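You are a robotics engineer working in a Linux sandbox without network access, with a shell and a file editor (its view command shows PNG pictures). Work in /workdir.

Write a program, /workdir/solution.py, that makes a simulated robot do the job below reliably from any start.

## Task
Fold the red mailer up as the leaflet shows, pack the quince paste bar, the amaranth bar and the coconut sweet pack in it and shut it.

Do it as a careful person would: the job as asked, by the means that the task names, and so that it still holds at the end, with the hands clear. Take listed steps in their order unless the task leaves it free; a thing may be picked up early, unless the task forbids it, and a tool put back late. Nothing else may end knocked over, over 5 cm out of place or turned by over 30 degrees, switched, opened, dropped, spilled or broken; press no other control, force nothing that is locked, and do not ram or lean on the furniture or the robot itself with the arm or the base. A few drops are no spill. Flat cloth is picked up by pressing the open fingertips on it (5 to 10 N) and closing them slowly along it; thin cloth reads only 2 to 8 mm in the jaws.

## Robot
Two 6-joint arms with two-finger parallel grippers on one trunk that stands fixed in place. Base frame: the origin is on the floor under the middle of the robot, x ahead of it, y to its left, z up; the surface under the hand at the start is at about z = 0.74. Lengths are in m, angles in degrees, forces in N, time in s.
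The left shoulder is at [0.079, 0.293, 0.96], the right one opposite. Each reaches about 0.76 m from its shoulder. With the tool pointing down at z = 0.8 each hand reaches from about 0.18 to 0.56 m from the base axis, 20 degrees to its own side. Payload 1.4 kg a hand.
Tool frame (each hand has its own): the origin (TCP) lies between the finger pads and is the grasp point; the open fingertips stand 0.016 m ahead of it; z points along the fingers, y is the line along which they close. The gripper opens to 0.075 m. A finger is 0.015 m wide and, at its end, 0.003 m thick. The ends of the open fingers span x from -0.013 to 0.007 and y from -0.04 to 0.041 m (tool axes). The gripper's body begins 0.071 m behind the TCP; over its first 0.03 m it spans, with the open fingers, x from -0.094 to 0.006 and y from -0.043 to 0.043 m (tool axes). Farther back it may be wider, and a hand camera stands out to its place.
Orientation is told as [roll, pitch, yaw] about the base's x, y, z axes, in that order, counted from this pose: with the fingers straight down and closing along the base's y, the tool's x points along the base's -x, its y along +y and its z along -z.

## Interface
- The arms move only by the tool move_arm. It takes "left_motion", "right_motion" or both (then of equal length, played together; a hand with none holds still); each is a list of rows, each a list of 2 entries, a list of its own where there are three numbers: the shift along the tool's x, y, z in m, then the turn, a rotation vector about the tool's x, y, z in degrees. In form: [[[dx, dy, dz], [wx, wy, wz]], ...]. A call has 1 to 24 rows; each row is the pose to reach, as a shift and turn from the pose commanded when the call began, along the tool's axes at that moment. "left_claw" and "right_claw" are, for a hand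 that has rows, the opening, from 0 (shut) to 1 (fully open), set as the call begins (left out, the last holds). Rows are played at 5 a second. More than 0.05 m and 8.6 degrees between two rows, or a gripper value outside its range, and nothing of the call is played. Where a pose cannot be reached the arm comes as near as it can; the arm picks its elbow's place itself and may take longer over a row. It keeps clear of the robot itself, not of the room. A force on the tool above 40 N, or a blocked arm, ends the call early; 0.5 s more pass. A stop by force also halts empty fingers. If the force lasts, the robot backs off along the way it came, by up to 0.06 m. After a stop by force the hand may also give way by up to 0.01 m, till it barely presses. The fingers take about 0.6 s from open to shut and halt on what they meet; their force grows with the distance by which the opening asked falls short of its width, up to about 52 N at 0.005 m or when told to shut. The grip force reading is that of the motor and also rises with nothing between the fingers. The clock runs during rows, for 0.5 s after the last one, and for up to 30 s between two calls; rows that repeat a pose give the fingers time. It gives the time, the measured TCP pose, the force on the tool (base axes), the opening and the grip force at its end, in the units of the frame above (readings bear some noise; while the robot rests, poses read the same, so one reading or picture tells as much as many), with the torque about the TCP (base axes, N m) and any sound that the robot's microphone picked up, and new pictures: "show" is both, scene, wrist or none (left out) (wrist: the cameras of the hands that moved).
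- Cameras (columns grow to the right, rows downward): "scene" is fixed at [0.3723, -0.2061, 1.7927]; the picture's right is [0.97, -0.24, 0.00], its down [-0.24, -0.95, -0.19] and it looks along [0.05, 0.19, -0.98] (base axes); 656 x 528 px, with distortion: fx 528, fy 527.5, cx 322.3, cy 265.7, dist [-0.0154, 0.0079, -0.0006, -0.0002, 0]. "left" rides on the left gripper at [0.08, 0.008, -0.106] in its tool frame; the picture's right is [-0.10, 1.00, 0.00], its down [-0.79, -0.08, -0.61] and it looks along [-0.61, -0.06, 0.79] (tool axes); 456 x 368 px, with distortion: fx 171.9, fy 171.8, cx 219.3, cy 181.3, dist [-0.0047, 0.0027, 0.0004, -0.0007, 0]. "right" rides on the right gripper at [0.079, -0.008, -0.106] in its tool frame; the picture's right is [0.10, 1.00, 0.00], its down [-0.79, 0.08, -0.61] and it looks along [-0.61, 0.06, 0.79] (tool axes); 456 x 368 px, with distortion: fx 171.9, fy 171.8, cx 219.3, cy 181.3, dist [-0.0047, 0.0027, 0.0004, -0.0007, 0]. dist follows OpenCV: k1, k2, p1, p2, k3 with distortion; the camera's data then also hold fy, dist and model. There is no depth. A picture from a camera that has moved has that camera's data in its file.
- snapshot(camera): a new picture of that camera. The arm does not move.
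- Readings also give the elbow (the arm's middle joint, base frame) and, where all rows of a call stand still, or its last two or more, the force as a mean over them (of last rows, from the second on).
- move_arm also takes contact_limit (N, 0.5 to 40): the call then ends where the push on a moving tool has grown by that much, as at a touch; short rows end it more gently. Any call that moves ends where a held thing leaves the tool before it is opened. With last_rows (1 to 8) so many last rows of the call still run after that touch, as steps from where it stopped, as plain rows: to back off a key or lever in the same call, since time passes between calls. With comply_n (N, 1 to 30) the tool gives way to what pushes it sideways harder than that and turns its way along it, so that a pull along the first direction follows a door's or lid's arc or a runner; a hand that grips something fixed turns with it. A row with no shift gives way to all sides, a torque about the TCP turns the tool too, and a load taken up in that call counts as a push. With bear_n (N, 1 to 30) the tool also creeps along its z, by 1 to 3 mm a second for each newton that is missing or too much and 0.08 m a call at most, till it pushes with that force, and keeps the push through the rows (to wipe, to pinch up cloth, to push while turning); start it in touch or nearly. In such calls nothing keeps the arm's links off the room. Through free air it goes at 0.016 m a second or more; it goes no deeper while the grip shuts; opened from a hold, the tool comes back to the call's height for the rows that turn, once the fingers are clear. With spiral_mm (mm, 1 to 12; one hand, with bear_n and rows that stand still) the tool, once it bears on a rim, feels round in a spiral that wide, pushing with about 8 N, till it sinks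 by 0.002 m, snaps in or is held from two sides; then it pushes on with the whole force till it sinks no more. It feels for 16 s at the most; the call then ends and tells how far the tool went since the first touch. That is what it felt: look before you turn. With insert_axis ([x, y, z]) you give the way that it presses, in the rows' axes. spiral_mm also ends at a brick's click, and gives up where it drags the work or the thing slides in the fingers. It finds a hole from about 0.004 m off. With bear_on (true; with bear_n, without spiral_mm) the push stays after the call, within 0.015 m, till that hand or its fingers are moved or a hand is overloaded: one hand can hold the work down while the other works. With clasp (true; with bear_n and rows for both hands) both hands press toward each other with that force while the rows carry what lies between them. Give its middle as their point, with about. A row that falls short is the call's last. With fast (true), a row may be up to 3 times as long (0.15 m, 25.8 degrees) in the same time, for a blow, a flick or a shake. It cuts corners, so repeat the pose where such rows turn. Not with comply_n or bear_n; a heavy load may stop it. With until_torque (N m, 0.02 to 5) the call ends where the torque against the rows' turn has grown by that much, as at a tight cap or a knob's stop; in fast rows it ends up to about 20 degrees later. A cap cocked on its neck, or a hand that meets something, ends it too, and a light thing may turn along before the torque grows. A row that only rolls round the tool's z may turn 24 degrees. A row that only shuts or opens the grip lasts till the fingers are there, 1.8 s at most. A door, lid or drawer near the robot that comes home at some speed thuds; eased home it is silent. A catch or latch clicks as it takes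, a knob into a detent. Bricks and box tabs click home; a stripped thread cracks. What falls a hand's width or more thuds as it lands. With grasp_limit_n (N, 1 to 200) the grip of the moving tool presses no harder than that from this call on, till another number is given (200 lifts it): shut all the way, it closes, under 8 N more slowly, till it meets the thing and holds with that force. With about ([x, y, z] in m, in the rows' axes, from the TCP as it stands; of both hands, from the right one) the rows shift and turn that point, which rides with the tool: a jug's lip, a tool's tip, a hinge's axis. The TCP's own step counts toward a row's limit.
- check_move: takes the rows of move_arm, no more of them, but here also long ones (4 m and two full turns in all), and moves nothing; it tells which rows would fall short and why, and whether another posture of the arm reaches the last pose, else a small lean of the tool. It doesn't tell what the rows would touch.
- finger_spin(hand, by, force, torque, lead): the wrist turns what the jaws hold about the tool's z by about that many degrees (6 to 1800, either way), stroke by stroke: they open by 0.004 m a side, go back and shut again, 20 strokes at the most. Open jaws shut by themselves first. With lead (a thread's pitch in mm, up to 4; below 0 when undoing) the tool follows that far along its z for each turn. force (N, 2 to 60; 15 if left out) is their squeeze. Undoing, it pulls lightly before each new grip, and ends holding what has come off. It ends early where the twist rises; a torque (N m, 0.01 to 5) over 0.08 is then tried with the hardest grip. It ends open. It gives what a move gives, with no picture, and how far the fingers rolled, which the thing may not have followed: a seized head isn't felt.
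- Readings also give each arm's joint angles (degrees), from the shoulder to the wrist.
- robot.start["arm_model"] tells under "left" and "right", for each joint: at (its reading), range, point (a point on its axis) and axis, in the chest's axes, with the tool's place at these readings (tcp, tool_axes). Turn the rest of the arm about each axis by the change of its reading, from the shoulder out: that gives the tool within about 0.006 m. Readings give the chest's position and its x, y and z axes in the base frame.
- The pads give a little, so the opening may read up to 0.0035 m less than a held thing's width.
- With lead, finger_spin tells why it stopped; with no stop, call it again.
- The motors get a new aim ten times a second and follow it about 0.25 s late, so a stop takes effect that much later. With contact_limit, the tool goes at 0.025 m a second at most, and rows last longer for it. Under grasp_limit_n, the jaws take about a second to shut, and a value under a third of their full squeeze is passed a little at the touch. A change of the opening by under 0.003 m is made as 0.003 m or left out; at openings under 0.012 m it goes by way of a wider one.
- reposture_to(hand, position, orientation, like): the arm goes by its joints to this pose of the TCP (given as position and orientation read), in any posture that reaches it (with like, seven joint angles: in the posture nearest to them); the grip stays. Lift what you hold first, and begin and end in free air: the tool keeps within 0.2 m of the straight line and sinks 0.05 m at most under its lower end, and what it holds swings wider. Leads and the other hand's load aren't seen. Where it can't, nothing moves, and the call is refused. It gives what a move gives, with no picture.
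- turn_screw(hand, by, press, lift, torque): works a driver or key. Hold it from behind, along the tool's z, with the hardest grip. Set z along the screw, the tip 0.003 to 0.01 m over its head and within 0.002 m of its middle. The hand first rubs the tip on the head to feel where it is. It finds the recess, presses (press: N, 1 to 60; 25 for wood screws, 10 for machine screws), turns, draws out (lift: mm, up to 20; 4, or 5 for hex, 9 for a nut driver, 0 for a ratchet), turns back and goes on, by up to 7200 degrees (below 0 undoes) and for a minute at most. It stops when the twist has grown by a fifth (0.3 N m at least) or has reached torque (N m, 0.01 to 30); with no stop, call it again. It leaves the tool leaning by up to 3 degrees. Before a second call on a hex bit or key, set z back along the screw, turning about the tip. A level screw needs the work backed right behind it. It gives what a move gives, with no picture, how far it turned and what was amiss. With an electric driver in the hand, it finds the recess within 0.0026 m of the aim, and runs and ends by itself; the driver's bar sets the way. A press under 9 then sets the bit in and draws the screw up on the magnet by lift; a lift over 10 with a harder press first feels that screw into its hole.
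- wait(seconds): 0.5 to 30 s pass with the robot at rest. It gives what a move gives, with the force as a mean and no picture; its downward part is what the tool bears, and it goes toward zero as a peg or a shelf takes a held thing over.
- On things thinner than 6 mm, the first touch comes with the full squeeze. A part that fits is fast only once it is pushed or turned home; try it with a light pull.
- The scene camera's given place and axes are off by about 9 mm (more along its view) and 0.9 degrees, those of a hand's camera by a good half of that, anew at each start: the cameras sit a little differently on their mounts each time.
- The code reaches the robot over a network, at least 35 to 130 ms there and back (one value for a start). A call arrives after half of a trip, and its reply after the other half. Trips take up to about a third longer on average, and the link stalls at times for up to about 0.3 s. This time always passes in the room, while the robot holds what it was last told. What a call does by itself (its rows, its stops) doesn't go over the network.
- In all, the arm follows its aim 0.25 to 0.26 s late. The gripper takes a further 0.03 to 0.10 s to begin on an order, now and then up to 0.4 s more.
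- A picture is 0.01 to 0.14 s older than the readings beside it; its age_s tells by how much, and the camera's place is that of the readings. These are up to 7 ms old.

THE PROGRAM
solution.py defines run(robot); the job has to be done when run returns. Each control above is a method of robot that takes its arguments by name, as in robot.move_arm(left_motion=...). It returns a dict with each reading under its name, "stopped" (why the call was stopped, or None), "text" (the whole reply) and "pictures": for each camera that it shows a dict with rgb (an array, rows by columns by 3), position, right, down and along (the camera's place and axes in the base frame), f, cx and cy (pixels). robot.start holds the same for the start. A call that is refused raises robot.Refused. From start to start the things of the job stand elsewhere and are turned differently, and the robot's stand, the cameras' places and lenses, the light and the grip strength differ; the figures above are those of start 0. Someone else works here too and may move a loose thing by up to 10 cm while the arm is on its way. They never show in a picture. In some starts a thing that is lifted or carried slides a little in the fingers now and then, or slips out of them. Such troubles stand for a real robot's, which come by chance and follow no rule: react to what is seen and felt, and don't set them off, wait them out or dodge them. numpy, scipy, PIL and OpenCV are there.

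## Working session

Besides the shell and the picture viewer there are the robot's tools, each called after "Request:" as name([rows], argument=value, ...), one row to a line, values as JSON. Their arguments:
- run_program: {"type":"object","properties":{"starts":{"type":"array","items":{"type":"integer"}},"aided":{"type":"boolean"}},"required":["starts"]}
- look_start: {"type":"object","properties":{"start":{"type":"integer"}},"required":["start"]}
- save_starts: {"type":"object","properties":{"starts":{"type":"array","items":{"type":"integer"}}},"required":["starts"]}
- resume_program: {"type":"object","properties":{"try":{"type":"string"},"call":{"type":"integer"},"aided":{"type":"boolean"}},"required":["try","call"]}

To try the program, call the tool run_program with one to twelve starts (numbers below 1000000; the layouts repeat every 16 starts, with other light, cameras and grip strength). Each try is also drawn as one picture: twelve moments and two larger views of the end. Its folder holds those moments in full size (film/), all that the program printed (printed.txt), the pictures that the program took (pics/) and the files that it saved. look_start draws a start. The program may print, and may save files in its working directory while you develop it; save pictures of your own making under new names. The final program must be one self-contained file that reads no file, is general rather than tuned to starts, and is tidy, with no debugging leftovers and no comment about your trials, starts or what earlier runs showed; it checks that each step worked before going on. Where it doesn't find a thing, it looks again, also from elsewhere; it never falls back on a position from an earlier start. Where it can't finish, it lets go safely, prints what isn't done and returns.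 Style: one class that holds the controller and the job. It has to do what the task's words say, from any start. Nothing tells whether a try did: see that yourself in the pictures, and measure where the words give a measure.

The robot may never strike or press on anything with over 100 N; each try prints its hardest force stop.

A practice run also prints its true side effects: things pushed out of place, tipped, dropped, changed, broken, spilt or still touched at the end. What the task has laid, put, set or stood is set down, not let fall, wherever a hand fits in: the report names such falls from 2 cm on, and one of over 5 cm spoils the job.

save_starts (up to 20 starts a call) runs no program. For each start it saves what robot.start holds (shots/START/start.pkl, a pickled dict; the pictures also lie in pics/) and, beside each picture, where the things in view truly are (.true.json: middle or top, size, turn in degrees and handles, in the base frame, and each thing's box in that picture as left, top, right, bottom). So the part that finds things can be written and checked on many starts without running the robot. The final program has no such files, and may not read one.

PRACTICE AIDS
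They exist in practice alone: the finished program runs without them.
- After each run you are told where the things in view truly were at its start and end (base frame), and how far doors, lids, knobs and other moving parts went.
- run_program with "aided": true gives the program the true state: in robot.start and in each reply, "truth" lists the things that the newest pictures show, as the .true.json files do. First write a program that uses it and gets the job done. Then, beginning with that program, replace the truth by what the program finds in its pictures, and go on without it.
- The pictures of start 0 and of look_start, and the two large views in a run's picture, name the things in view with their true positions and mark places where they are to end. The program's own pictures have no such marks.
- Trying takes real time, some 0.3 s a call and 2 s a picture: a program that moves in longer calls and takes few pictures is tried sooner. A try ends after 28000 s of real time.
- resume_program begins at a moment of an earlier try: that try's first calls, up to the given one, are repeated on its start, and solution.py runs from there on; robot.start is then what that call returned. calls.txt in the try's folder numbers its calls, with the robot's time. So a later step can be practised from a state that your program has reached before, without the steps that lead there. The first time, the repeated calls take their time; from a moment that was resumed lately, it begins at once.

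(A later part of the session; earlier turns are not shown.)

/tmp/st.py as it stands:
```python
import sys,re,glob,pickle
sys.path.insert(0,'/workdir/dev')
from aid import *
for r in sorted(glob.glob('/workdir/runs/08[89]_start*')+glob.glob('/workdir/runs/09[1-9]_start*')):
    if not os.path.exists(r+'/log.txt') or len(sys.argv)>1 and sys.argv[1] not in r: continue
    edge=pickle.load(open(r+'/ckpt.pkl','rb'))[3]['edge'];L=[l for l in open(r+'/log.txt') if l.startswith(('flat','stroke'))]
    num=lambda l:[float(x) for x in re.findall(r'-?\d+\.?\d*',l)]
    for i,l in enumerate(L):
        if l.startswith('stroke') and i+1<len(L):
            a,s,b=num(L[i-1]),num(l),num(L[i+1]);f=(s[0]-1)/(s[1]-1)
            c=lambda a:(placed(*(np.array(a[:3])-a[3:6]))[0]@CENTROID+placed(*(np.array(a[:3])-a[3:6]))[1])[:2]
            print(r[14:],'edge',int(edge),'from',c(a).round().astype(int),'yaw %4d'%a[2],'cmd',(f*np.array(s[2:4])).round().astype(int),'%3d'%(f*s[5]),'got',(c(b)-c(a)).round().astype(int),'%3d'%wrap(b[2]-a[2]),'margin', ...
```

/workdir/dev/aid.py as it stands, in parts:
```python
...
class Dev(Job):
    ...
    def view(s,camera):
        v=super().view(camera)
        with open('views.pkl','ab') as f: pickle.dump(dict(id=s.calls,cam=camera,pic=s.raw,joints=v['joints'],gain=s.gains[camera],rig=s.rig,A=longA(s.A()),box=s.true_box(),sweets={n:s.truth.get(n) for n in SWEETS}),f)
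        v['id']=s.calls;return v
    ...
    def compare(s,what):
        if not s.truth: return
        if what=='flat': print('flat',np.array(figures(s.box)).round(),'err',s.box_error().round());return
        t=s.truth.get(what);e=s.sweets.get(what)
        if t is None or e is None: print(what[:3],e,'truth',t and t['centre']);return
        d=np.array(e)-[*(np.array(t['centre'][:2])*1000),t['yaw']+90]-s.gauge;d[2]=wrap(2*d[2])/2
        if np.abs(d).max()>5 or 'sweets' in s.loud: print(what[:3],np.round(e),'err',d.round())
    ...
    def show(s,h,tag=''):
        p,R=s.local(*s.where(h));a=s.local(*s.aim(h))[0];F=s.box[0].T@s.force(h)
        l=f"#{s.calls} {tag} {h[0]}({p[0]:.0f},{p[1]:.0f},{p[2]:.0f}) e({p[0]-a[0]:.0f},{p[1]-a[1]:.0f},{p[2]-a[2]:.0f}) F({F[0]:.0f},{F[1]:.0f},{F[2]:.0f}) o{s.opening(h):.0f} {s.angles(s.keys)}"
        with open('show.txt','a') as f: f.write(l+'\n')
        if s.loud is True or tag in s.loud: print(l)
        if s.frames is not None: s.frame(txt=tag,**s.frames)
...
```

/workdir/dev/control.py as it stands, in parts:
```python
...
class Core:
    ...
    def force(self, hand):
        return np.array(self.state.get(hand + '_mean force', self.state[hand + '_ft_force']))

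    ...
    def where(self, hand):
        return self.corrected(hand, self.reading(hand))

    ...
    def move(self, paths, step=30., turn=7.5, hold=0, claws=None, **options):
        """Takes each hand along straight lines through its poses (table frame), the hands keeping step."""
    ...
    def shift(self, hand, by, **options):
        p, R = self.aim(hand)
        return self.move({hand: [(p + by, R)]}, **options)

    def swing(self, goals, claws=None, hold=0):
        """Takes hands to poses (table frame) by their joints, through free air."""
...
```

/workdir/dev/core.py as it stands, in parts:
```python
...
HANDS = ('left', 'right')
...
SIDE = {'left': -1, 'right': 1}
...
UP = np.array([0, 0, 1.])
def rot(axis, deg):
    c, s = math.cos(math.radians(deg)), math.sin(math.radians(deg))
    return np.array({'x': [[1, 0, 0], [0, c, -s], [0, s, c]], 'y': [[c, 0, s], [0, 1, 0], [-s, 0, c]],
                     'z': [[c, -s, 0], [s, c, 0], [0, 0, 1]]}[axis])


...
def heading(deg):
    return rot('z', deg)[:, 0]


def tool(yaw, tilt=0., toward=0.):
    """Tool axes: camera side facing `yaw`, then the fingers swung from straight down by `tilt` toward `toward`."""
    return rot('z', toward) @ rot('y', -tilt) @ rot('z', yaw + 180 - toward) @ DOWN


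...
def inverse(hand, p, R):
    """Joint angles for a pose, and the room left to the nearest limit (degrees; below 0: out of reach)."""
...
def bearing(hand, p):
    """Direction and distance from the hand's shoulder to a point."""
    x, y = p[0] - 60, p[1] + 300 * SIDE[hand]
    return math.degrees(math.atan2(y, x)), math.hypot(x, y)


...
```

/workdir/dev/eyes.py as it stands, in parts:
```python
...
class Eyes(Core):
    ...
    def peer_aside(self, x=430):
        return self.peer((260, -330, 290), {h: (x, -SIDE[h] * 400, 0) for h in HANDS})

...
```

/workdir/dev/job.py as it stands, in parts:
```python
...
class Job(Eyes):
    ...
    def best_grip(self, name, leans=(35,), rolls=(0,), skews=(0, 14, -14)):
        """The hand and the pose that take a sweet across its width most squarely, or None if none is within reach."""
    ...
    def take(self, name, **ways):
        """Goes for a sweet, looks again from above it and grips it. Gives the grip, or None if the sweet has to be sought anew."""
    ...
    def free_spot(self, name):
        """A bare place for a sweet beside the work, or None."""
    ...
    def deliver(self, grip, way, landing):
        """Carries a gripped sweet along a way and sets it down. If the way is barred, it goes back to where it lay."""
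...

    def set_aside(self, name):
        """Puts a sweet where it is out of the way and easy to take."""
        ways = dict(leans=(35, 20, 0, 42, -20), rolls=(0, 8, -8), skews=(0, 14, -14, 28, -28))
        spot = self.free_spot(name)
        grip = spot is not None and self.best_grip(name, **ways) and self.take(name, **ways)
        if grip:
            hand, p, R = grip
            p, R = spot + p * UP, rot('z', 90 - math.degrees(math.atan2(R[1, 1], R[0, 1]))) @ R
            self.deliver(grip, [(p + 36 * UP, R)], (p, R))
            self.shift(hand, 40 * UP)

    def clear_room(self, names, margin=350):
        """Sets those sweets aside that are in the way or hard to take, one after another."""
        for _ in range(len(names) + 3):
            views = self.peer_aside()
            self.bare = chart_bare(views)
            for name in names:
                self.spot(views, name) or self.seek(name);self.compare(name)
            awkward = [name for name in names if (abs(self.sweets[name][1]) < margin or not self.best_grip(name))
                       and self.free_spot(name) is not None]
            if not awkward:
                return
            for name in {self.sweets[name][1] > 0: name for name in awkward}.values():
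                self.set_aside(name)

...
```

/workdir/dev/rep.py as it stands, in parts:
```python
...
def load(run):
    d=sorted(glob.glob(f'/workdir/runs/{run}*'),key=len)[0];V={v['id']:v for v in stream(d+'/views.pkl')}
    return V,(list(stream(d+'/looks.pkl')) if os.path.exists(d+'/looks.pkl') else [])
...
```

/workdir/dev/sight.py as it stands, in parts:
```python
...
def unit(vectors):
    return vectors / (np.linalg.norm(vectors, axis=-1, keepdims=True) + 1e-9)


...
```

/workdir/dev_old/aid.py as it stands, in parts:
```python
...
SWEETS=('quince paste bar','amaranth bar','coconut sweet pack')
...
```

Request:
run_program(starts=[18,15,7], aided=true)

```text
start 18: the program ran to its end; ended at 176 s after 133 calls; force stops 0; side effects: none; picture: runs/093_start18/film.png
truly, at the start (base frame, m): red mailer middle [0.446, -0.118, 0.741], turned -89.0 degrees; quince paste bar middle [0.678, 0.136, 0.75], turned -60.0 degrees; red mailer inside top [0.45, -0.118, 0.743], turned -89.0 degrees; amaranth bar middle [0.52, 0.244, 0.749], turned 161.0 degrees; coconut sweet pack middle [0.603, -0.348, 0.749], turned -165.0 degrees; red mailer left front ear middle [0.358, 0.002, 0.741], turned to -0.0 degrees (shut 90.0, open 0.0); red mailer left inner wall middle [0.444, 0.073, 0.741], turned to 0.0 degrees (shut 90.0, open 0.0); red mailer left wall top middle [0.444, 0.041, 0.741], turned to 0.0 degrees (shut 90.0, open 0.0); red mailer left outer wall middle [0.445, 0.009, 0.741], turned to -0.0 degrees (shut 90.0, open 0.0); red mailer front wall middle [0.358, -0.119, 0.741], turned to 0.0 degrees (shut 90.0, open 0.0); red mailer right front ear middle [0.361, -0.24, 0.741], turned to -0.0 degrees (shut 90.0, open 0.0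); red mailer left back ear middle [0.531, 0.004, 0.741], turned to 0.0 degrees (shut 90.0, open 0.0); red mailer right outer wall middle [0.447, -0.246, 0.741], turned to -0.0 degrees (shut 90.0, open 0.0); red mailer right wall top middle [0.448, -0.278, 0.741], turned to 0.0 degrees (shut 90.0, open 0.0); red mailer right inner wall middle [0.448, -0.31, 0.741], turned to 0.0 degrees (shut 90.0, open 0.0); red mailer back wall middle [0.534, -0.117, 0.741], turned to -0.0 degrees (shut 90.0, open 0.0)
truly, at the end (base frame, m): red mailer middle [0.4, 0.057, 0.742], turned -178.0 degrees; quince paste bar middle [0.737, 0.144, 0.75], turned -59.0 degrees; red mailer inside top [0.4, 0.053, 0.743], turned -178.0 degrees; amaranth bar middle [0.419, 0.38, 0.749], turned 91.0 degrees; coconut sweet pack middle [0.415, -0.386, 0.749], turned -90.0 degrees; red mailer right front ear middle [0.276, 0.139, 0.742], turned to 0.1 degrees (shut 90.0, open 0.0); red mailer right lid wing middle [0.298, -0.122, 0.742], turned to 0.3 degrees (shut 90.0, open 0.0); red mailer tuck flap middle [0.409, -0.2, 0.742], turned to 0.4 degrees (shut 90.0, open 0.0); red mailer front wall middle [0.396, 0.145, 0.742], turned to 0.0 degrees (shut 90.0, open 0.0); red mailer lid middle [0.406, -0.117, 0.741], turned to -0.0 degrees (shut 90.0, open 0.0); red mailer right outer wall middle [0.272, 0.052, 0.741], turned to -0.3 degrees (shut 90.0, open 0.0); red mailer right wall top middle [0.24, 0.051, 0.741], turned to 0.0 degrees (shut 90.0, open 0.0); red mailer right back ear middle [0.282, -0.034, 0.742], turned to 0.3 degrees (shut 90.0, open 0.0); red mailer right inner wall middle [0.208, 0.05, 0.741], turned to 0.4 degrees (shut 90.0, open 0.0); red mailer back wall middle [0.403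, -0.031, 0.742], turned to -0.0 degrees (shut 90.0, open 0.0); red mailer left front ear middle [0.517, 0.148, 0.742], turned to 0.2 degrees (shut 90.0, open 0.0)
truly, parts that move: red mailer left front ear turns from 90 (shut) to 0 (open) degrees: -0 at the start, -0 to 0.2 on the way, 0.2 at the end; red mailer left inner wall turns from 90 (shut) to 0 (open) degrees: 0 at the start, 0 to 0.1 on the way, 0.1 at the end; red mailer left wall top turns from 90 (shut) to 0 (open) degrees: 0 at the start, 0 to 0.3 on the way, 0.2 at the end; red mailer left outer wall turns from 90 (shut) to 0 (open) degrees: -0 at the start, -0 to 0.1 on the way, 0 at the end; red mailer front wall turns from 90 (shut) to 0 (open) degrees: 0 at the start, 0 to 0.2 on the way, 0 at the end; red mailer right front ear turns from 90 (shut) to 0 (open) degrees: -0 at the start, -0 to 0.2 on the way, 0.1 at the end; red mailer left back ear turns from 90 (shut) to 0 (open) degrees: 0 at the start, 0 to 0.3 on the way, 0.3 at the end; red mailer right outer wall turns from 90 (shut) to 0 (open) degrees: -0 at the start, -0.3 to -0 on the way, -0.3 at the end
retries {}
L=-0 T=0 li=0 lw=0 ri=0 rw=0 |0,0,0 r0,0,0 qui -340,-74,9 y-61 t0 | ama -31,-322,9 y89 t0 | coc 1,443,8 y88 t0 |

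start 15: the program ran to its end; ended at 141 s after 110 calls; force stops 0; side effects: none; picture: runs/093_start15/film.png
truly, at the start (base frame, m): red mailer middle [0.441, -0.004, 0.741], turned -87.0 degrees; quince paste bar middle [0.324, 0.201, 0.75], turned 129.0 degrees; red mailer inside top [0.445, -0.004, 0.743], turned -87.0 degrees; amaranth bar middle [0.493, 0.351, 0.749], turned -5.0 degrees; coconut sweet pack middle [0.405, -0.345, 0.749], turned -13.0 degrees; red mailer left front ear middle [0.348, 0.112, 0.741], turned to -0.0 degrees (shut 90.0, open 0.0); red mailer right front ear middle [0.36, -0.13, 0.741], turned to -0.0 degrees (shut 90.0, open 0.0); red mailer front wall middle [0.353, -0.009, 0.741], turned to 0.0 degrees (shut 90.0, open 0.0); red mailer left inner wall middle [0.431, 0.187, 0.741], turned to 0.0 degrees (shut 90.0, open 0.0); red mailer left wall top middle [0.432, 0.156, 0.741], turned to 0.0 degrees (shut 90.0, open 0.0); red mailer left outer wall middle [0.434, 0.123, 0.741], turned to -0.0 degrees (shut 90.0, open 0.0); red mailer right outer wall middle [0.447, -0.131, 0.741], turned to -0.0 degrees (shut 90.0, open 0.0); red mailer right wall top middle [0.449, -0.164, 0.741], turned to 0.0 degrees (shut 90.0, open 0.0); red mailer right inner wall middle [0.451, -0.196, 0.741], turned to 0.0 degrees (shut 90.0, open 0.0); red mailer left back ear middle [0.521, 0.121, 0.741], turned to 0.0 degrees (shut 90.0, open 0.0); red mailer right back ear middle [0.533, -0.12, 0.741], turned to 0.0 degrees (shut 90.0, open 0.0)
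truly, at the end (base frame, m): red mailer middle [0.387, -0.059, 0.741], turned -1.0 degrees; quince paste bar middle [0.37, 0.377, 0.75], turned 91.0 degrees; red mailer inside top [0.387, -0.055, 0.743], turned -1.0 degrees; amaranth bar middle [0.493, 0.351, 0.749], turned -5.0 degrees; coconut sweet pack middle [0.42, -0.377, 0.749], turned -90.0 degrees; red mailer left front ear middle [0.264, -0.144, 0.742], turned to 0.2 degrees (shut 90.0, open 0.0); red mailer tuck flap middle [0.392, 0.198, 0.742], turned to 0.0 degrees (shut 90.0, open 0.0); red mailer left lid wing middle [0.282, 0.118, 0.742], turned to 0.3 degrees (shut 90.0, open 0.0); red mailer front wall middle [0.385, -0.147, 0.742], turned to 0.1 degrees (shut 90.0, open 0.0); red mailer lid middle [0.39, 0.115, 0.742], turned to -0.0 degrees (shut 90.0, open 0.0); red mailer left outer wall middle [0.259, -0.057, 0.742], turned to 0.0 degrees (shut 90.0, open 0.0); red mailer left wall top middle [0.227, -0.056, 0.742], turned to 0.2 degrees (shut 90.0, open 0.0); red mailer left back ear middle [0.267, 0.03, 0.742], turned to 0.3 degrees (shut 90.0, open 0.0); red mailer left inner wall middle [0.195, -0.056, 0.742], turned to 0.2 degrees (shut 90.0, open 0.0); red mailer back wall middle [0.388, 0.029, 0.742], turned to 0.0 degrees (shut 90.0, open 0.0); red mailer right front ear middle [0.506, -0.148, 0.742], turned to 0.3 degrees (shut 90.0, open 0.0)
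truly, parts that move: red mailer left front ear turns from 90 (shut) to 0 (open) degrees: -0 at the start, -0 to 0.2 on the way, 0.2 at the end; red mailer right front ear turns from 90 (shut) to 0 (open) degrees: -0 at the start, -0 to 0.3 on the way, 0.3 at the end; red mailer front wall turns from 90 (shut) to 0 (open) degrees: 0 at the start, 0 to 0.2 on the way, 0.1 at the end; red mailer left inner wall turns from 90 (shut) to 0 (open) degrees: 0 at the start, 0 to 0.2 on the way, 0.2 at the end; red mailer left wall top turns from 90 (shut) to 0 (open) degrees: 0 at the start, 0 to 0.4 on the way, 0.2 at the end; red mailer left outer wall turns from 90 (shut) to 0 (open) degrees: -0 at the start, -0 to -0 on the way, 0 at the end; red mailer right outer wall turns from 90 (shut) to 0 (open) degrees: -0 at the start, -0 to -0 on the way, 0 at the end; red mailer right wall top turns from 90 (shut) to 0 (open) degrees: 0 at the start, -0.1 to 0.2 on the way, 0.2 at the end
retries {}
L=-0 T=0 li=0 lw=0 ri=0 rw=0 |-0,-0,0 r-0,0,-0 qui -25,436,10 y-88 t0 | ama 98,412,9 y-4 t0 | coc 39,-317,8 y-89 t0 |

start 7: the program ran to its end; ended at 131 s after 103 calls; force stops 0; side effects: none; picture: runs/093_start7/film.png
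truly, at the start (base frame, m): red mailer middle [0.407, 0.125, 0.741], turned 125.0 degrees; quince paste bar middle [0.263, 0.486, 0.75], turned 134.0 degrees; red mailer inside top [0.404, 0.123, 0.743], turned 125.0 degrees; amaranth bar middle [0.407, 0.454, 0.749], turned -173.0 degrees; coconut sweet pack middle [0.4, -0.289, 0.749], turned -179.0 degrees; red mailer lid middle [0.264, 0.025, 0.741], turned to -0.0 degrees (shut 90.0, open 0.0); red mailer right inner wall middle [0.297, 0.282, 0.741], turned to 0.0 degrees (shut 90.0, open 0.0); red mailer right wall top middle [0.316, 0.256, 0.741], turned to 0.0 degrees (shut 90.0, open 0.0); red mailer tuck flap middle [0.196, -0.022, 0.741], turned to -0.0 degrees (shut 90.0, open 0.0); red mailer back wall middle [0.335, 0.074, 0.741], turned to -0.0 degrees (shut 90.0, open 0.0); red mailer left lid wing middle [0.325, -0.065, 0.741], turned to 0.0 degrees (shut 90.0, open 0.0); red mailer right outer wall middle [0.334, 0.229, 0.741], turned to -0.0 degrees (shut 90.0, open 0.0); red mailer right front ear middle [0.409, 0.274, 0.741], turned to -0.0 degrees (shut 90.0, open 0.0); red mailer right lid wing middle [0.201, 0.113, 0.741], turned to 0.0 degrees (shut 90.0, open 0.0); red mailer left back ear middle [0.405, -0.024, 0.741], turned to 0.0 degrees (shut 90.0, open 0.0); red mailer right back ear middle [0.267, 0.174, 0.741], turned to 0.0 degrees (shut 90.0, open 0.0)
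truly, at the end (base frame, m): red mailer middle [0.385, 0.047, 0.742], turned -174.0 degrees; quince paste bar middle [0.263, 0.486, 0.75], turned 134.0 degrees; red mailer inside top [0.386, 0.044, 0.743], turned -174.0 degrees; amaranth bar middle [0.407, 0.454, 0.749], turned -173.0 degrees; coconut sweet pack middle [0.419, -0.378, 0.749], turned -90.0 degrees; red mailer right lid wing middle [0.295, -0.138, 0.742], turned to 0.3 degrees (shut 90.0, open 0.0); red mailer tuck flap middle [0.411, -0.208, 0.742], turned to 0.0 degrees (shut 90.0, open 0.0); red mailer right front ear middle [0.256, 0.122, 0.742], turned to 0.1 degrees (shut 90.0, open 0.0); red mailer front wall middle [0.377, 0.135, 0.742], turned to 0.2 degrees (shut 90.0, open 0.0); red mailer lid middle [0.403, -0.126, 0.742], turned to -0.0 degrees (shut 90.0, open 0.0); red mailer right back ear middle [0.273, -0.051, 0.742], turned to 0.3 degrees (shut 90.0, open 0.0); red mailer right outer wall middle [0.259, 0.035, 0.742], turned to 0.0 degrees (shut 90.0, open 0.0); red mailer right wall top middle [0.226, 0.032, 0.742], turned to 0.3 degrees (shut 90.0, open 0.0); red mailer back wall middle [0.394, -0.04, 0.742], turned to 0.0 degrees (shut 90.0, open 0.0); red mailer left front ear middle [0.497, 0.146, 0.742], turned to 0.4 degrees (shut 90.0, open 0.0); red mailer right inner wall middle [0.195, 0.029, 0.742], turned to 0.3 degrees (shut 90.0, open 0.0)
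truly, parts that move: red mailer lid turns from 90 (shut) to 0 (open) degrees: -0 at the start, -0 to -0 on the way, -0 at the end; red mailer right inner wall turns from 90 (shut) to 0 (open) degrees: 0 at the start, 0 to 0.3 on the way, 0.3 at the end; red mailer right wall top turns from 90 (shut) to 0 (open) degrees: 0 at the start, 0 to 0.3 on the way, 0.3 at the end; red mailer tuck flap turns from 90 (shut) to 0 (open) degrees: -0 at the start, -0 to 0.4 on the way, 0 at the end; red mailer back wall turns from 90 (shut) to 0 (open) degrees: -0 at the start, -0 to -0 on the way, 0 at the end; red mailer left lid wing turns from 90 (shut) to 0 (open) degrees: 0 at the start, 0 to 0.4 on the way, 0.4 at the end; red mailer right outer wall turns from 90 (shut) to 0 (open) degrees: -0 at the start, -0 to 0.2 on the way, 0 at the end; red mailer right front ear turns from 90 (shut) to 0 (open) degrees: -0 at the start, -0 to 0.1 on the way, 0.1 at the end
retries {}
L=-0 T=0 li=0 lw=0 ri=0 rw=0 |0,-0,1 r-0,-0,0 qui 79,-448,9 y-52 t0 | ama -61,-402,8 y1 t0 | coc 8,427,9 y84 t0 |
```

```bash
cd /workdir; python /tmp/st.py 093
```

```text
093_start15 edge 228 from [497  -1] yaw  -88 cmd [-77   2]   0 got [-85   1]   0 margin 183
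093_start15 edge 228 from [412   0] yaw  -88 cmd [2 1]  26 got [ 0 -7]  28 margin 183
093_start15 edge 228 from [412  -7] yaw  -60 cmd [2 3]  24 got [-4 -2]  16 margin 179
093_start15 edge 228 from [408  -9] yaw  -44 cmd [12  8]  44 got [-32  -5]  32 margin 147
093_start15 edge 228 from [375 -14] yaw  -12 cmd [25 14]  12 got [13  9]  12 margin 160
093_start18 edge 324 from [ 502 -118] yaw  -88 cmd [-68 107]   0 got [-60 105]  -8 margin 117
093_start18 edge 324 from [442 -13] yaw  -96 cmd [-10   9] -30 got [-16   8] -28 margin 102
093_start18 edge 324 from [426  -5] yaw -124 cmd [-1  2] -26 got [-22 -10] -12 margin 79
093_start18 edge 324 from [404 -15] yaw -136 cmd [22 16] -26 got [21 19] -32 margin 101
093_start18 edge 324 from [425   4] yaw -168 cmd [-17  -2] -12 got [-22  -3]  -8 margin 78
093_start7 edge 180 from [365  95] yaw  124 cmd [ 56 -93]   0 got [  87 -100]   4 margin 272
093_start7 edge 180 from [452  -4] yaw  128 cmd [-24   4]  35 got [-11  -1]  24 margin 260
093_start7 edge 180 from [441  -5] yaw  152 cmd [-26   9]  28 got [-31   6]  20 margin 230
093_start7 edge 180 from [410   0] yaw  172 cmd [-12  -2]   8 got [-17  -5]  12 margin 212
```

```bash
cd /workdir; cat runs/093_start18/log.txt | cut -c1-140; cat dev/core.py; cat > /tmp/rch.py <<'E'
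import sys
sys.path.insert(0,'/workdir/dev')
from aid import *
for y in (0,144,293,450):
  for lean in (35,42,50,60,70):
    xs=[x for x in range(500,860,5) if inverse('left',np.array([x,y,10.]),tool(180+math.degrees(math.atan2(y-293,x-79)),lean,math.degrees(math.atan2(y-293,x-79))))[1]>3 and inverse('left',np.array([x,y,10.]),tool(180+math.degrees(math.atan2(y-293,x-79)),lean,math.degrees(math.atan2(y-293,x-79))))[0][2]>29]
    print(y,lean,max(xs,default=None),end=' | ')
  print()
E
python /tmp/rch.py
```

```text
adjust True 11 / 11 worst [4.6 4.8] touch [] gauge [ 1.2 -0.6  0.1] 3s
flat [ 444. -120.  -88.] err [-3. -1.  1.]
stroke 11 12 [-75. 118.   0.] 0
flat [384.  -8. -96.] err [-3. -2.  1.]
stroke 10 15 [-15.  14.   0.] -48
flat [ 380.   28. -124.] err [-1.  1.  1.]
stroke 9 13 [-2.  3.  0.] -40
flat [ 364.   24. -136.] err [-1. -0. -1.]
stroke 12 12 [22. 16.  0.] -26
flat [ 412.   56. -168.] err [-0. -1. -2.]
stroke 7 7 [-17.  -2.   0.] -12
flat [ 396.   56. -176.] err [-5. -0.  2.]
adjust True 11 / 11 worst [5.7 5.8] touch [ 1.2 -0.1  0.2  0.1 -0.1  0.2  1.  -0.2  0.2  0.5] gauge [ 1.3 -0.   0. ] 3s
== end @133 t=176
import contextlib
import itertools
import math
import re
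import numpy as np
import cv2
from scipy.spatial.transform import Rotation

HANDS = ('left', 'right')
CAMERAS = ('scene', *HANDS)
SIDE = {'left': -1, 'right': 1}
TABLE = 740.
DOWN = np.diag([-1., 1., -1.])
MIRROR = np.diag([1., -1., 1.])
LOW = np.array([-148., -88, 2, -88, 2, -118])
HIGH = np.array([173., 118, 175, 88, 178, 118])
TIP = np.array([0, 0, 13.])
UP = np.array([0, 0, 1.])


def rot(axis, deg):
    c, s = math.cos(math.radians(deg)), math.sin(math.radians(deg))
    return np.array({'x': [[1, 0, 0], [0, c, -s], [0, s, c]], 'y': [[c, 0, s], [0, 1, 0], [-s, 0, c]],
                     'z': [[c, -s, 0], [s, c, 0], [0, 0, 1]]}[axis])


def spin(vector):
    return cv2.Rodrigues(np.radians(np.array(vector, float)))[0]


def unspin(R):
    return np.degrees(cv2.Rodrigues(np.array(R))[0].ravel())


def wrap(deg):
    return (deg + 180) % 360 - 180


def heading(deg):
    return rot('z', deg)[:, 0]


def tool(yaw, tilt=0., toward=0.):
    """Tool axes: camera side facing `yaw`, then the fingers swung from straight down by `tilt` toward `toward`."""
    return rot('z', toward) @ rot('y', -tilt) @ rot('z', yaw + 180 - toward) @ DOWN


def forward(hand, q):
    """Place of the fingertips' middle (z from the table) and the tool's axes."""
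    turn = rot('z', q[0])
    pitch = turn @ rot('y', q[1] + q[2] + q[3] - 180)
    R = pitch @ rot('x', 90 - q[4]) @ rot('z', -q[5]) @ DOWN
    p = ([60, -300, 960 - TABLE] + turn @ ([20, 0, 0] + rot('y', q[1]) @ [0, 0, 264] + rot('y', q[1] + q[2] - 90) @ [245, 0, 60])
         + pitch @ [0, 0, -74] + R @ [44, 0, 179.3])
    return (MIRROR @ p, MIRROR @ R @ MIRROR) if hand == 'left' else (p, R)


def inverse(hand, p, R):
    """Joint angles for a pose, and the room left to the nearest limit (degrees; below 0: out of reach)."""
    if hand == 'left':
        p, R = MIRROR @ p, MIRROR @ R @ MIRROR
    w = p - R @ [44, 0, 179.3] - [60, -300, 960 - TABLE]
    q1 = math.degrees(math.atan2(w[1], w[0]))
    M = rot('z', -q1) @ R @ DOWN
    pitch = math.atan2(M[0, 2], M[2, 2])
    r, z = math.hypot(w[0], w[1]) - 20 + 74 * math.sin(pitch), w[2] + 74 * math.cos(pitch)
    upper, fore, span = 264, math.hypot(245, 60), math.hypot(r, z)
    bend = math.acos(min(1, max(-1, (span ** 2 - upper ** 2 - fore ** 2) / (2 * upper * fore))))
    q2 = math.degrees(math.atan2(r, z) - math.atan2(fore * math.sin(bend), upper + fore * math.cos(bend)))
    q3 = math.degrees(bend + math.atan2(60, 245))
    q = np.array([q1, q2, q3, math.degrees(pitch) + 180 - q2 - q3, 90 + math.degrees(math.asin(min(1, max(-1, M[1, 2])))),
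                  -math.degrees(math.atan2(M[1, 0], M[1, 1]))])
    return q, min((q - LOW).min(), (HIGH - q).min(), (upper + fore - 6 - span) / 2)


def bearing(hand, p):
    """Direction and distance from the hand's shoulder to a point."""
    x, y = p[0] - 60, p[1] + 300 * SIDE[hand]
    return math.degrees(math.atan2(y, x)), math.hypot(x, y)


def trunk_gap(p, R):
    """How far the hand's camera, body and wrist stay from the plate that carries the shoulders."""
    bulk = p + np.array([(80, 0, -122), (-60, 0, -115), (-44, 0, -180), (-44, 0, -220)]) @ R.T
    return (np.linalg.norm(bulk - np.clip(bulk, (-300, -400, 120), (150, 400, 190)), axis=1) - (22, 50, 35, 35)).min()


def finger(p, R, side, opening):
    """Pose of the hand whose finger on `side` has its tip's inner edge at p."""
    return np.array(p, float) - R[:, 1] * np.sign(R[:, 1] @ side) * opening / 2, R
0 35 615 | 0 42 645 | 0 50 680 | 0 60 710 | 0 70 735 | 
144 35 670 | 144 42 700 | 144 50 730 | 144 60 760 | 144 70 780 | 
293 35 690 | 293 42 720 | 293 50 745 | 293 60 775 | 293 70 800 | 
450 35 670 | 450 42 700 | 450 50 730 | 450 60 760 | 450 70 785 | 
```

```bash
cd /workdir; python - <<'E'
s=open('dev/job.py').read()
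old=s[s.index("    def set_aside("):s.index("    def clear_room(")]
new='''    def drag(self, name, spot):
        """Draws a sweet that cannot be gripped where it lies toward a spot, under the fingertips."""
        start = np.array([*self.sweets[name][:2], 0])
        hand, end = HANDS[int(start[1] < 0)], start + 110 * unit(spot - start)
        toward, far = bearing(hand, start)
        R = tool(toward - 90 * SIDE[hand], np.interp(far, (400, 680), (0, 62)), toward)
        self.swing({hand: (start + 95 * UP, R)}, {hand: 0}, hold=8)
        self.move({hand: [(start + 35 * UP, R)]}, step=15, hold=2);self.show(hand,'over')
        self.move({hand: [(start + 12 * UP, R), (end + 12 * UP, R)]}, step=10, hold=1);self.show(hand,'drawn')
        self.shift(hand, 80 * UP)

    def set_aside(self, name):
        """Puts a sweet where it is out of the way and easy to take."""
        ways = dict(leans=(35, 20, 0, 42, -20), rolls=(0, 8, -8), skews=(0, 14, -14, 28, -28))
        spot = self.free_spot(name)
        if not self.best_grip(name, **ways):
            return self.drag(name, spot)
        grip = self.take(name, **ways)
        if grip:
            hand, p, R = grip
            p, R = spot + p * UP, rot('z', 90 - math.degrees(math.atan2(R[1, 1], R[0, 1]))) @ R
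            self.deliver(grip, [(p + 36 * UP, R)], (p, R))
            self.shift(hand, 40 * UP)

'''
open('dev/job.py','w').write(s.replace(old,new))
E
cat > solution.py <<'E'
import sys
sys.path.insert(0,'/workdir/dev')
from aid import *
def run(robot):
    b=Dev(robot);b.loud=('over','drawn','sweets','gripped');b.keys=('L',)
    b.clear_room(SWEETS[:1])
E
python - <<'E'
import json,glob,math
for s in range(16):
    fs=glob.glob(f'/workdir/shots/{s}/*.true.json')+glob.glob(f'/workdir/shots/{s}/pics/*.true.json');T={}
    for f in fs:
        d=json.load(open(f));d=d if isinstance(d,list) else d.get('things',d)
        for t in d: T[t['name']]=t
    print(s,[(n[:3],round(T[n]['centre'][0]*1000),round(T[n]['centre'][1]*1000),round(math.hypot(T[n]['centre'][0]-.06,abs(T[n]['centre'][1])-.3)*1000)) for n in T if 'mailer' not in n])
E
```

```text
0 [('qui', 359, 245, 304), ('ama', 494, 198, 446), ('coc', 661, -349, 603)]
1 [('qui', 363, 269, 305), ('ama', 551, 308, 491), ('coc', 444, -336, 386)]
2 [('qui', 678, 136, 639), ('ama', 520, 244, 463), ('coc', 603, -348, 545)]
3 [('qui', 386, 192, 343), ('ama', 504, 410, 457), ('coc', 448, -377, 396)]
4 [('qui', 399, 447, 369), ('ama', 631, 394, 579), ('coc', 408, -181, 368)]
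5 [('qui', 362, 413, 322), ('ama', 476, 407, 430), ('coc', 346, -312, 286)]
6 [('qui', 540, 263, 481), ('ama', 428, 212, 378), ('coc', 398, -410, 355)]
7 [('qui', 263, 486, 275), ('ama', 407, 454, 380), ('coc', 400, -289, 340)]
8 [('qui', 378, 181, 340), ('ama', 422, 346, 365), ('coc', 334, -391, 289)]
9 [('qui', 291, 439, 270), ('ama', 466, 524, 464), ('coc', 379, -205, 333)]
10 [('qui', 411, 464, 387), ('ama', 271, 369, 222), ('coc', 332, -74, 354)]
11 [('qui', 432, 287, 372), ('ama', 572, 465, 538), ('coc', 549, -253, 491)]
12 [('qui', 333, 281, 274), ('ama', 581, 278, 521), ('coc', 531, -208, 480)]
13 [('qui', 352, 322, 293), ('ama', 446, 421, 405), ('coc', 452, -249, 395)]
14 [('qui', 595, 246, 538), ('ama', 341, 290, 281), ('coc', 502, -324, 443)]
15 [('qui', 324, 201, 282), ('ama', 493, 351, 436), ('coc', 405, -345, 348)]
```

Request:
resume_program(try="093_start18", call=133, aided=true)

```text
start 18: the program ran to its end; ended at 219 s after 28 calls; force stops 0; side effects: none; picture: runs/094_start18/film.png
truly, at the start (base frame, m): red mailer middle [0.446, -0.118, 0.741], turned -89.0 degrees; quince paste bar middle [0.678, 0.136, 0.75], turned -60.0 degrees; red mailer inside top [0.45, -0.118, 0.743], turned -89.0 degrees; amaranth bar middle [0.52, 0.244, 0.749], turned 161.0 degrees; coconut sweet pack middle [0.603, -0.348, 0.749], turned -165.0 degrees; red mailer left front ear middle [0.358, 0.002, 0.741], turned to -0.0 degrees (shut 90.0, open 0.0); red mailer left inner wall middle [0.444, 0.073, 0.741], turned to 0.0 degrees (shut 90.0, open 0.0); red mailer left wall top middle [0.444, 0.041, 0.741], turned to 0.0 degrees (shut 90.0, open 0.0); red mailer left outer wall middle [0.445, 0.009, 0.741], turned to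 -0.0 degrees (shut 90.0, open 0.0); red mailer front wall middle [0.358, -0.119, 0.741], turned to 0.0 degrees (shut 90.0, open 0.0); red mailer right front ear middle [0.361, -0.24, 0.741], turned to -0.0 degrees (shut 90.0, open 0.0); red mailer left back ear middle [0.531, 0.004, 0.741], turned to 0.0 degrees (shut 90.0, open 0.0); red mailer right outer wall middle [0.447, -0.246, 0.741], turned to -0.0 degrees (shut 90.0, open 0.0); red mailer right wall top middle [0.448, -0.278, 0.741], turned to 0.0 degrees (shut 90.0, open 0.0); red mailer right inner wall middle [0.448, -0.31, 0.741], turned to 0.0 degrees (shut 90.0, open 0.0); red mailer back wall middle [0.534, -0.117, 0.741], turned to -0.0 degrees (shut 90.0, open 0.0)
truly, at the end (base frame, m): red mailer middle [0.4, 0.057, 0.742], turned -178.0 degrees; quince paste bar middle [0.718, 0.173, 0.75], turned -58.0 degrees; red mailer inside top [0.4, 0.053, 0.743], turned -178.0 degrees; coconut sweet pack middle [0.415, -0.386, 0.749], turned -90.0 degrees; red mailer left inner wall middle [0.591, 0.064, 0.742], turned to 0.1 degrees (shut 90.0, open 0.0); red mailer left wall top middle [0.559, 0.063, 0.742], turned to 0.2 degrees (shut 90.0, open 0.0); red mailer left front ear middle [0.517, 0.148, 0.742], turned to 0.2 degrees (shut 90.0, open 0.0); red mailer left outer wall middle [0.527, 0.062, 0.742], turned to 0.0 degrees (shut 90.0, open 0.0); red mailer tuck flap middle [0.409, -0.2, 0.742], turned to 0.4 degrees (shut 90.0, open 0.0); red mailer left back ear middle [0.524, -0.025, 0.742], turned to 0.3 degrees (shut 90.0, open 0.0); red mailer front wall middle [0.396, 0.145, 0.742], turned to 0.0 degrees (shut 90.0, open 0.0); red mailer right lid wing middle [0.298, -0.122, 0.742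], turned to 0.3 degrees (shut 90.0, open 0.0); red mailer lid middle [0.406, -0.117, 0.741], turned to -0.0 degrees (shut 90.0, open 0.0); mailer leaflet middle [0.946, -0.074, 0.873], turned -88.0 degrees; red mailer left lid wing middle [0.514, -0.115, 0.742], turned to 0.5 degrees (shut 90.0, open 0.0); red mailer back wall middle [0.403, -0.031, 0.742], turned to -0.0 degrees (shut 90.0, open 0.0)
truly, parts that move: red mailer left front ear turns from 90 (shut) to 0 (open) degrees: -0 at the start, -0 to 0.2 on the way, 0.2 at the end; red mailer left inner wall turns from 90 (shut) to 0 (open) degrees: 0 at the start, 0 to 0.1 on the way, 0.1 at the end; red mailer left wall top turns from 90 (shut) to 0 (open) degrees: 0 at the start, 0 to 0.3 on the way, 0.2 at the end; red mailer left outer wall turns from 90 (shut) to 0 (open) degrees: -0 at the start, -0 to 0.1 on the way, 0 at the end; red mailer front wall turns from 90 (shut) to 0 (open) degrees: 0 at the start, 0 to 0.2 on the way, 0 at the end; red mailer right front ear turns from 90 (shut) to 0 (open) degrees: -0 at the start, -0 to 0.2 on the way, 0.1 at the end; red mailer left back ear turns from 90 (shut) to 0 (open) degrees: 0 at the start, 0 to 0.3 on the way, 0.3 at the end; red mailer right outer wall turns from 90 (shut) to 0 (open) degrees: -0 at the start, -0.3 to -0 on the way, -0.3 at the end
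resumed 0.2 133
qui [736. 142.  31.] err [-2. -1.  0.]
#139 over l(-338,-73,37) e(-0,-0,2) F(4,-1,2) o0 L=-0 |-0,-0,0 r-0,0,-0
#140 drawn l(-277,-165,12) e(-1,-0,0) F(-2,-0,-2) o0 L=-0 |0,0,0 r-0,0,0
qui [729. 157.  30.] err [-1.  1. -2.]
#147 over l(-332,-89,36) e(-1,-1,1) F(1,-0,0) o0 L=-0 |-0,-0,0 r-0,0,-0
#148 drawn l(-269,-180,12) e(-0,-2,-0) F(-2,-0,-2) o0 L=-0 |0,0,0 r-0,0,0
qui [716. 172.  30.] err [-4. -1. -3.]
qui [721. 176.  32.] err [ 2.  3. -0.]
qui [717. 173.  31.] err [-2.  0. -1.]
qui [721. 177.  32.] err [ 2.  4. -0.]
```

```bash
cd /workdir; cat > solution.py <<'E'
import sys
sys.path.insert(0,'/workdir/dev')
from aid import *
def run(robot):
    b=Dev(robot);b.loud=('over','drawn','sweets','gripped');b.keys=('L',);self=b;name=SWEETS[0]
    for z in (2,-6):
        b.spot(b.peer_aside(),name);b.compare(name)
        start = np.array([*self.sweets[name][:2], 0]);hand='left'
        toward, far = bearing(hand, start)
        end=start-70*heading(toward)
        R = tool(toward - 90 * SIDE[hand], 62, toward)
        self.swing({hand: (start + 95 * UP, R)}, {hand: 0}, hold=8)
        for p in [start+35*UP,start+20*UP,start+10*UP]+[start+(end-start)*k+z*UP for k in (0,.25,.5,.75,1)]:
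            self.move({hand: [(p,R)]}, step=10, hold=2);b.view('left')
            print(p.round(),(b.where(hand)[0]-p).round(1),b.force(hand),np.array(b.truth[name]['centre'])*1000)
        self.shift(hand, 80 * UP)
E
```

```text
(no output)
```

Request:
resume_program(try="093_start18", call=133, aided=true)

```text
start 18: the program ran to its end; ended at 221 s after 44 calls; force stops 0; side effects: none; picture: runs/095_start18/film.png
truly, at the start (base frame, m): red mailer middle [0.446, -0.118, 0.741], turned -89.0 degrees; quince paste bar middle [0.678, 0.136, 0.75], turned -60.0 degrees; red mailer inside top [0.45, -0.118, 0.743], turned -89.0 degrees; amaranth bar middle [0.52, 0.244, 0.749], turned 161.0 degrees; coconut sweet pack middle [0.603, -0.348, 0.749], turned -165.0 degrees; red mailer left front ear middle [0.358, 0.002, 0.741], turned to -0.0 degrees (shut 90.0, open 0.0); red mailer left inner wall middle [0.444, 0.073, 0.741], turned to 0.0 degrees (shut 90.0, open 0.0); red mailer left wall top middle [0.444, 0.041, 0.741], turned to 0.0 degrees (shut 90.0, open 0.0); red mailer left outer wall middle [0.445, 0.009, 0.741], turned to -0.0 degrees (shut 90.0, open 0.0); red mailer front wall middle [0.358, -0.119, 0.741], turned to 0.0 degrees (shut 90.0, open 0.0); red mailer right front ear middle [0.361, -0.24, 0.741], turned to -0.0 degrees (shut 90.0, open 0.0); red mailer left back ear middle [0.531, 0.004, 0.741], turned to 0.0 degrees (shut 90.0, open 0.0); red mailer right outer wall middle [0.447, -0.246, 0.741], turned to -0.0 degrees (shut 90.0, open 0.0); red mailer right wall top middle [0.448, -0.278, 0.741], turned to 0.0 degrees (shut 90.0, open 0.0); red mailer right inner wall middle [0.448, -0.31, 0.741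], turned to 0.0 degrees (shut 90.0, open 0.0); red mailer back wall middle [0.534, -0.117, 0.741], turned to -0.0 degrees (shut 90.0, open 0.0)
truly, at the end (base frame, m): red mailer middle [0.4, 0.057, 0.742], turned -178.0 degrees; quince paste bar middle [0.69, 0.157, 0.75], turned -61.0 degrees; red mailer inside top [0.4, 0.053, 0.743], turned -178.0 degrees; amaranth bar middle [0.419, 0.38, 0.749], turned 91.0 degrees; coconut sweet pack middle [0.415, -0.386, 0.749], turned -90.0 degrees; red mailer left front ear middle [0.517, 0.148, 0.742], turned to 0.2 degrees (shut 90.0, open 0.0); red mailer left inner wall middle [0.591, 0.064, 0.742], turned to 0.1 degrees (shut 90.0, open 0.0); red mailer left wall top middle [0.559, 0.063, 0.742], turned to 0.2 degrees (shut 90.0, open 0.0); red mailer left outer wall middle [0.527, 0.062, 0.742], turned to 0.0 degrees (shut 90.0, open 0.0); red mailer left back ear middle [0.524, -0.025, 0.742], turned to 0.3 degrees (shut 90.0, open 0.0); red mailer front wall middle [0.396, 0.145, 0.742], turned to 0.0 degrees (shut 90.0, open 0.0); red mailer tuck flap middle [0.409, -0.2, 0.742], turned to 0.4 degrees (shut 90.0, open 0.0); red mailer back wall middle [0.403, -0.031, 0.742], turned to -0.0 degrees (shut 90.0, open 0.0); red mailer left lid wing middle [0.514, -0.115, 0.742], turned to 0.5 degrees (shut 90.0, open 0.0); red mailer right lid wing middle [0.298, -0.122, 0.742], turned to 0.3 degrees (shut 90.0, open 0.0); red mailer lid middle [0.406, -0.117, 0.741], turned to -0.0 degrees (shut 90.0, open 0.0)
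truly, parts that move: red mailer left front ear turns from 90 (shut) to 0 (open) degrees: -0 at the start, -0 to 0.2 on the way, 0.2 at the end; red mailer left inner wall turns from 90 (shut) to 0 (open) degrees: 0 at the start, 0 to 0.1 on the way, 0.1 at the end; red mailer left wall top turns from 90 (shut) to 0 (open) degrees: 0 at the start, 0 to 0.2 on the way, 0.2 at the end; red mailer left outer wall turns from 90 (shut) to 0 (open) degrees: -0 at the start, -0 to -0 on the way, 0 at the end; red mailer front wall turns from 90 (shut) to 0 (open) degrees: 0 at the start, 0 to 0 on the way, 0 at the end; red mailer right front ear turns from 90 (shut) to 0 (open) degrees: -0 at the start, -0 to 0.1 on the way, 0.1 at the end; red mailer left back ear turns from 90 (shut) to 0 (open) degrees: 0 at the start, 0 to 0.3 on the way, 0.3 at the end; red mailer right outer wall turns from 90 (shut) to 0 (open) degrees: -0 at the start, -0.3 to -0 on the way, -0.3 at the end
resumed 0.2 133
qui [738. 144.  33.] err [ 0. -0.  2.]
[738. 144.  35.] [-1.4  0.5  2. ] [-4.7  1.4  2.1] [737. 144. 750.]
[738. 144.  20.] [-1.3  0.7  2.8] [-4.1  0.9  2.3] [737. 144. 750.]
[738. 144.  10.] [ 2.7 -0.6 11.4] [-4.7  1.3  4.5] [738. 144. 750.]
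[738. 144.   2.] [ 7.  -1.6 18.5] [-4.2  1.4  5.2] [739. 143. 750.]
[721. 148.   2.] [ 8.3 -2.  19.1] [ 4.  -1.6  0.4] [732. 146. 750.]
[704. 152.   2.] [ 9.   0.1 18.8] [ 3.6 -1.3  0.5] [725. 148. 750.]
[687. 156.   2.] [ 9.4 -0.1 18.5] [ 3.7 -1.2  0.3] [719. 149. 750.]
[670. 159.   2.] [ 8.8 -0.9 18.6] [ 3.6 -0.9  0.2] [712. 151. 750.]
qui [709. 152.  26.] err [-3.  1. -3.]
[709. 152.  35.] [-2.9 -1.3 -1.2] [-1.6  0.3  1.6] [711. 151. 750.]
[709. 152.  20.] [-1.5 -1.8  1.7] [-1.9  0.4  2.1] [712. 151. 750.]
[709. 152.  10.] [ 2.3 -2.4 10.8] [-3.4  0.6  4.1] [714. 151. 750.]
[709. 152.  -6.] [ 8.4 -3.7 24.9] [-2.5  0.3  6.8] [714. 151. 750.]
[692. 156.  -6.] [ 9.7 -3.8 25.6] [ 3.9 -1.   2.1] [709. 152. 750.]
[675. 160.  -6.] [ 9.6 -4.5 25.4] [ 3.6 -0.8  1.9] [701. 155. 750.]
[658. 164.  -6.] [ 9.4 -5.  25.2] [ 3.1 -0.4  2.6] [692. 157. 750.]
[641. 168.  -6.] [ 9.3 -4.3 25. ] [ 1.3 -0.1  3.6] [691. 157. 750.]
```

```bash
cd /workdir; python - <<'E'
s=open('dev/job.py').read()
old=s[s.index("    def drag("):s.index("    def clear_room(")]
new='''    def drag(self, name, spot):
        """Strokes a sweet that cannot be gripped where it lies toward a spot, with the fingertips on its top."""
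        middle = np.array([*self.sweets[name][:2], 0])
        hand, way = HANDS[int(middle[1] < 0)], unit(spot - middle)
        start, (toward, far) = middle - 12 * way, bearing(hand, middle)
        R = tool(toward - 90 * SIDE[hand], np.interp(far, (400, 680), (0, 62)), toward)
        self.swing({hand: (start + 95 * UP, R)}, {hand: 0}, hold=8)
        self.move({hand: [(start + 35 * UP, R)]}, step=15, hold=2);self.show(hand,'over')
        low = np.interp(far, (400, 680), (17, 8)) * UP
        self.move({hand: [(start + low, R), (start + 85 * way + low, R)]}, step=10, hold=1);self.show(hand,'drawn')
        self.shift(hand, 80 * UP)

    def set_aside(self, name):
        """Puts a sweet where it is out of the way and easy to take."""
        ways = dict(leans=(35, 20, 0, 42, -20), rolls=(0, 8, -8), skews=(0, 14, -14, 28, -28))
        spot = self.free_spot(name)
        grip = self.best_grip(name, **ways) and self.take(name, **ways)
        if grip:
            hand, p, R = grip
            p, R = spot + p * UP, rot('z', 90 - math.degrees(math.atan2(R[1, 1], R[0, 1]))) @ R
            self.deliver(grip, [(p + 36 * UP, R)], (p, R))
            self.shift(hand, 40 * UP)
        elif self.sweets[name] is not None and not self.best_grip(name, **ways):
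            self.drag(name, spot)

'''
s=s.replace(old,new).replace("for _ in range(len(names) + 3):","for _ in range(len(names) + 8):")
open('dev/job.py','w').write(s)
E
cat > solution.py <<'E'
import sys
sys.path.insert(0,'/workdir/dev')
from aid import *
def run(robot):
    b=Dev(robot);b.loud=('over','drawn','sweets','gripped');b.keys=('L',)
    b.clear_room(SWEETS[:1])
E
```

```text
(no output)
```

Request:
resume_program(try="093_start18", call=133, aided=true)

```text
start 18: the program ran to its end; ended at 235 s after 38 calls; force stops 0; side effects: none; picture: runs/096_start18/film.png
truly, at the start (base frame, m): red mailer middle [0.446, -0.118, 0.741], turned -89.0 degrees; quince paste bar middle [0.678, 0.136, 0.75], turned -60.0 degrees; red mailer inside top [0.45, -0.118, 0.743], turned -89.0 degrees; amaranth bar middle [0.52, 0.244, 0.749], turned 161.0 degrees; coconut sweet pack middle [0.603, -0.348, 0.749], turned -165.0 degrees; red mailer left front ear middle [0.358, 0.002, 0.741], turned to -0.0 degrees (shut 90.0, open 0.0); red mailer left inner wall middle [0.444, 0.073, 0.741], turned to 0.0 degrees (shut 90.0, open 0.0); red mailer left wall top middle [0.444, 0.041, 0.741], turned to 0.0 degrees (shut 90.0, open 0.0); red mailer left outer wall middle [0.445, 0.009, 0.741], turned to -0.0 degrees (shut 90.0, open 0.0); red mailer front wall middle [0.358, -0.119, 0.741], turned to 0.0 degrees (shut 90.0, open 0.0); red mailer right front ear middle [0.361, -0.24, 0.741], turned to -0.0 degrees (shut 90.0, open 0.0); red mailer left back ear middle [0.531, 0.004, 0.741], turned to 0.0 degrees (shut 90.0, open 0.0); red mailer right outer wall middle [0.447, -0.246, 0.741], turned to -0.0 degrees (shut 90.0, open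 0.0); red mailer right wall top middle [0.448, -0.278, 0.741], turned to 0.0 degrees (shut 90.0, open 0.0); red mailer right inner wall middle [0.448, -0.31, 0.741], turned to 0.0 degrees (shut 90.0, open 0.0); red mailer back wall middle [0.534, -0.117, 0.741], turned to -0.0 degrees (shut 90.0, open 0.0)
truly, at the end (base frame, m): red mailer middle [0.4, 0.057, 0.742], turned -178.0 degrees; quince paste bar middle [0.515, 0.445, 0.75], turned -90.0 degrees; red mailer inside top [0.4, 0.053, 0.743], turned -178.0 degrees; amaranth bar middle [0.419, 0.38, 0.749], turned 91.0 degrees; coconut sweet pack middle [0.415, -0.386, 0.749], turned -90.0 degrees; red mailer tuck flap middle [0.409, -0.2, 0.742], turned to 0.4 degrees (shut 90.0, open 0.0); red mailer front wall middle [0.396, 0.145, 0.742], turned to 0.0 degrees (shut 90.0, open 0.0); red mailer right front ear middle [0.276, 0.139, 0.742], turned to 0.1 degrees (shut 90.0, open 0.0); red mailer right lid wing middle [0.298, -0.122, 0.742], turned to 0.3 degrees (shut 90.0, open 0.0); red mailer lid middle [0.406, -0.117, 0.741], turned to -0.0 degrees (shut 90.0, open 0.0); red mailer left front ear middle [0.517, 0.148, 0.742], turned to 0.2 degrees (shut 90.0, open 0.0); red mailer left lid wing middle [0.514, -0.115, 0.742], turned to 0.5 degrees (shut 90.0, open 0.0); red mailer right outer wall middle [0.272, 0.052, 0.741], turned to -0.3 degrees (shut 90.0, open 0.0); red mailer back wall middle [0.403, -0.031, 0.742], turned to -0.0 degrees (shut 90.0, open 0.0); red mailer right wall top middle [0.24, 0.051, 0.741], turned to 0.0 degrees (shut 90.0, open 0.0); red mailer right back ear middle [0.282, -0.034, 0.742], turned to 0.3 degrees (shut 90.0, open 0.0)
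truly, parts that move: red mailer left front ear turns from 90 (shut) to 0 (open) degrees: -0 at the start, -0 to 0.2 on the way, 0.2 at the end; red mailer left inner wall turns from 90 (shut) to 0 (open) degrees: 0 at the start, 0 to 0.1 on the way, 0.1 at the end; red mailer left wall top turns from 90 (shut) to 0 (open) degrees: 0 at the start, 0 to 0.2 on the way, 0.2 at the end; red mailer left outer wall turns from 90 (shut) to 0 (open) degrees: -0 at the start, -0 to -0 on the way, 0 at the end; red mailer front wall turns from 90 (shut) to 0 (open) degrees: 0 at the start, 0 to 0 on the way, 0 at the end; red mailer right front ear turns from 90 (shut) to 0 (open) degrees: -0 at the start, -0 to 0.1 on the way, 0.1 at the end; red mailer left back ear turns from 90 (shut) to 0 (open) degrees: 0 at the start, 0 to 0.3 on the way, 0.3 at the end; red mailer right outer wall turns from 90 (shut) to 0 (open) degrees: -0 at the start, -0.3 to -0 on the way, -0.3 at the end
resumed 0.2 133
qui [738. 144.  33.] err [ 0. -0.  2.]
#139 over l(-347,-64,38) e(0,0,3) F(5,-2,2) o0 L=-0 |-0,-0,0 r-0,0,-0
#140 drawn l(-306,-131,22) e(-7,3,14) F(-3,1,-1) o0 L=-0 |-0,-0,0 r-0,0,0
qui [713. 178.  24.] err [-2.  2. -3.]
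qui [718. 180.  27.] err [ 2.  3. -0.]
#150 gripped l(-323,-112,14) e(-2,-1,3) F(-1,1,0) o47 L=-0 |-0,-0,0 r-0,0,-0
   ># 151 stopped in row 4 (left hand): the held thing left the tool; the commanded pose is now the measured one
qui [709. 178.  13.] err [-2.  1. -1.]
qui [714. 180.  13.] err [ 3.  3. -1.]
#162 gripped l(-318,-111,8) e(-1,-0,1) F(1,-0,0) o45 L=-0 |-0,-0,0 r-0,0,-0
qui [516. 445.   0.] err [-1.  0. -0.]
```

```bash
cd /workdir
python dev/build.py; python -m pyflakes solution.py 2>/dev/null | head
```

```text
1425 lines
```

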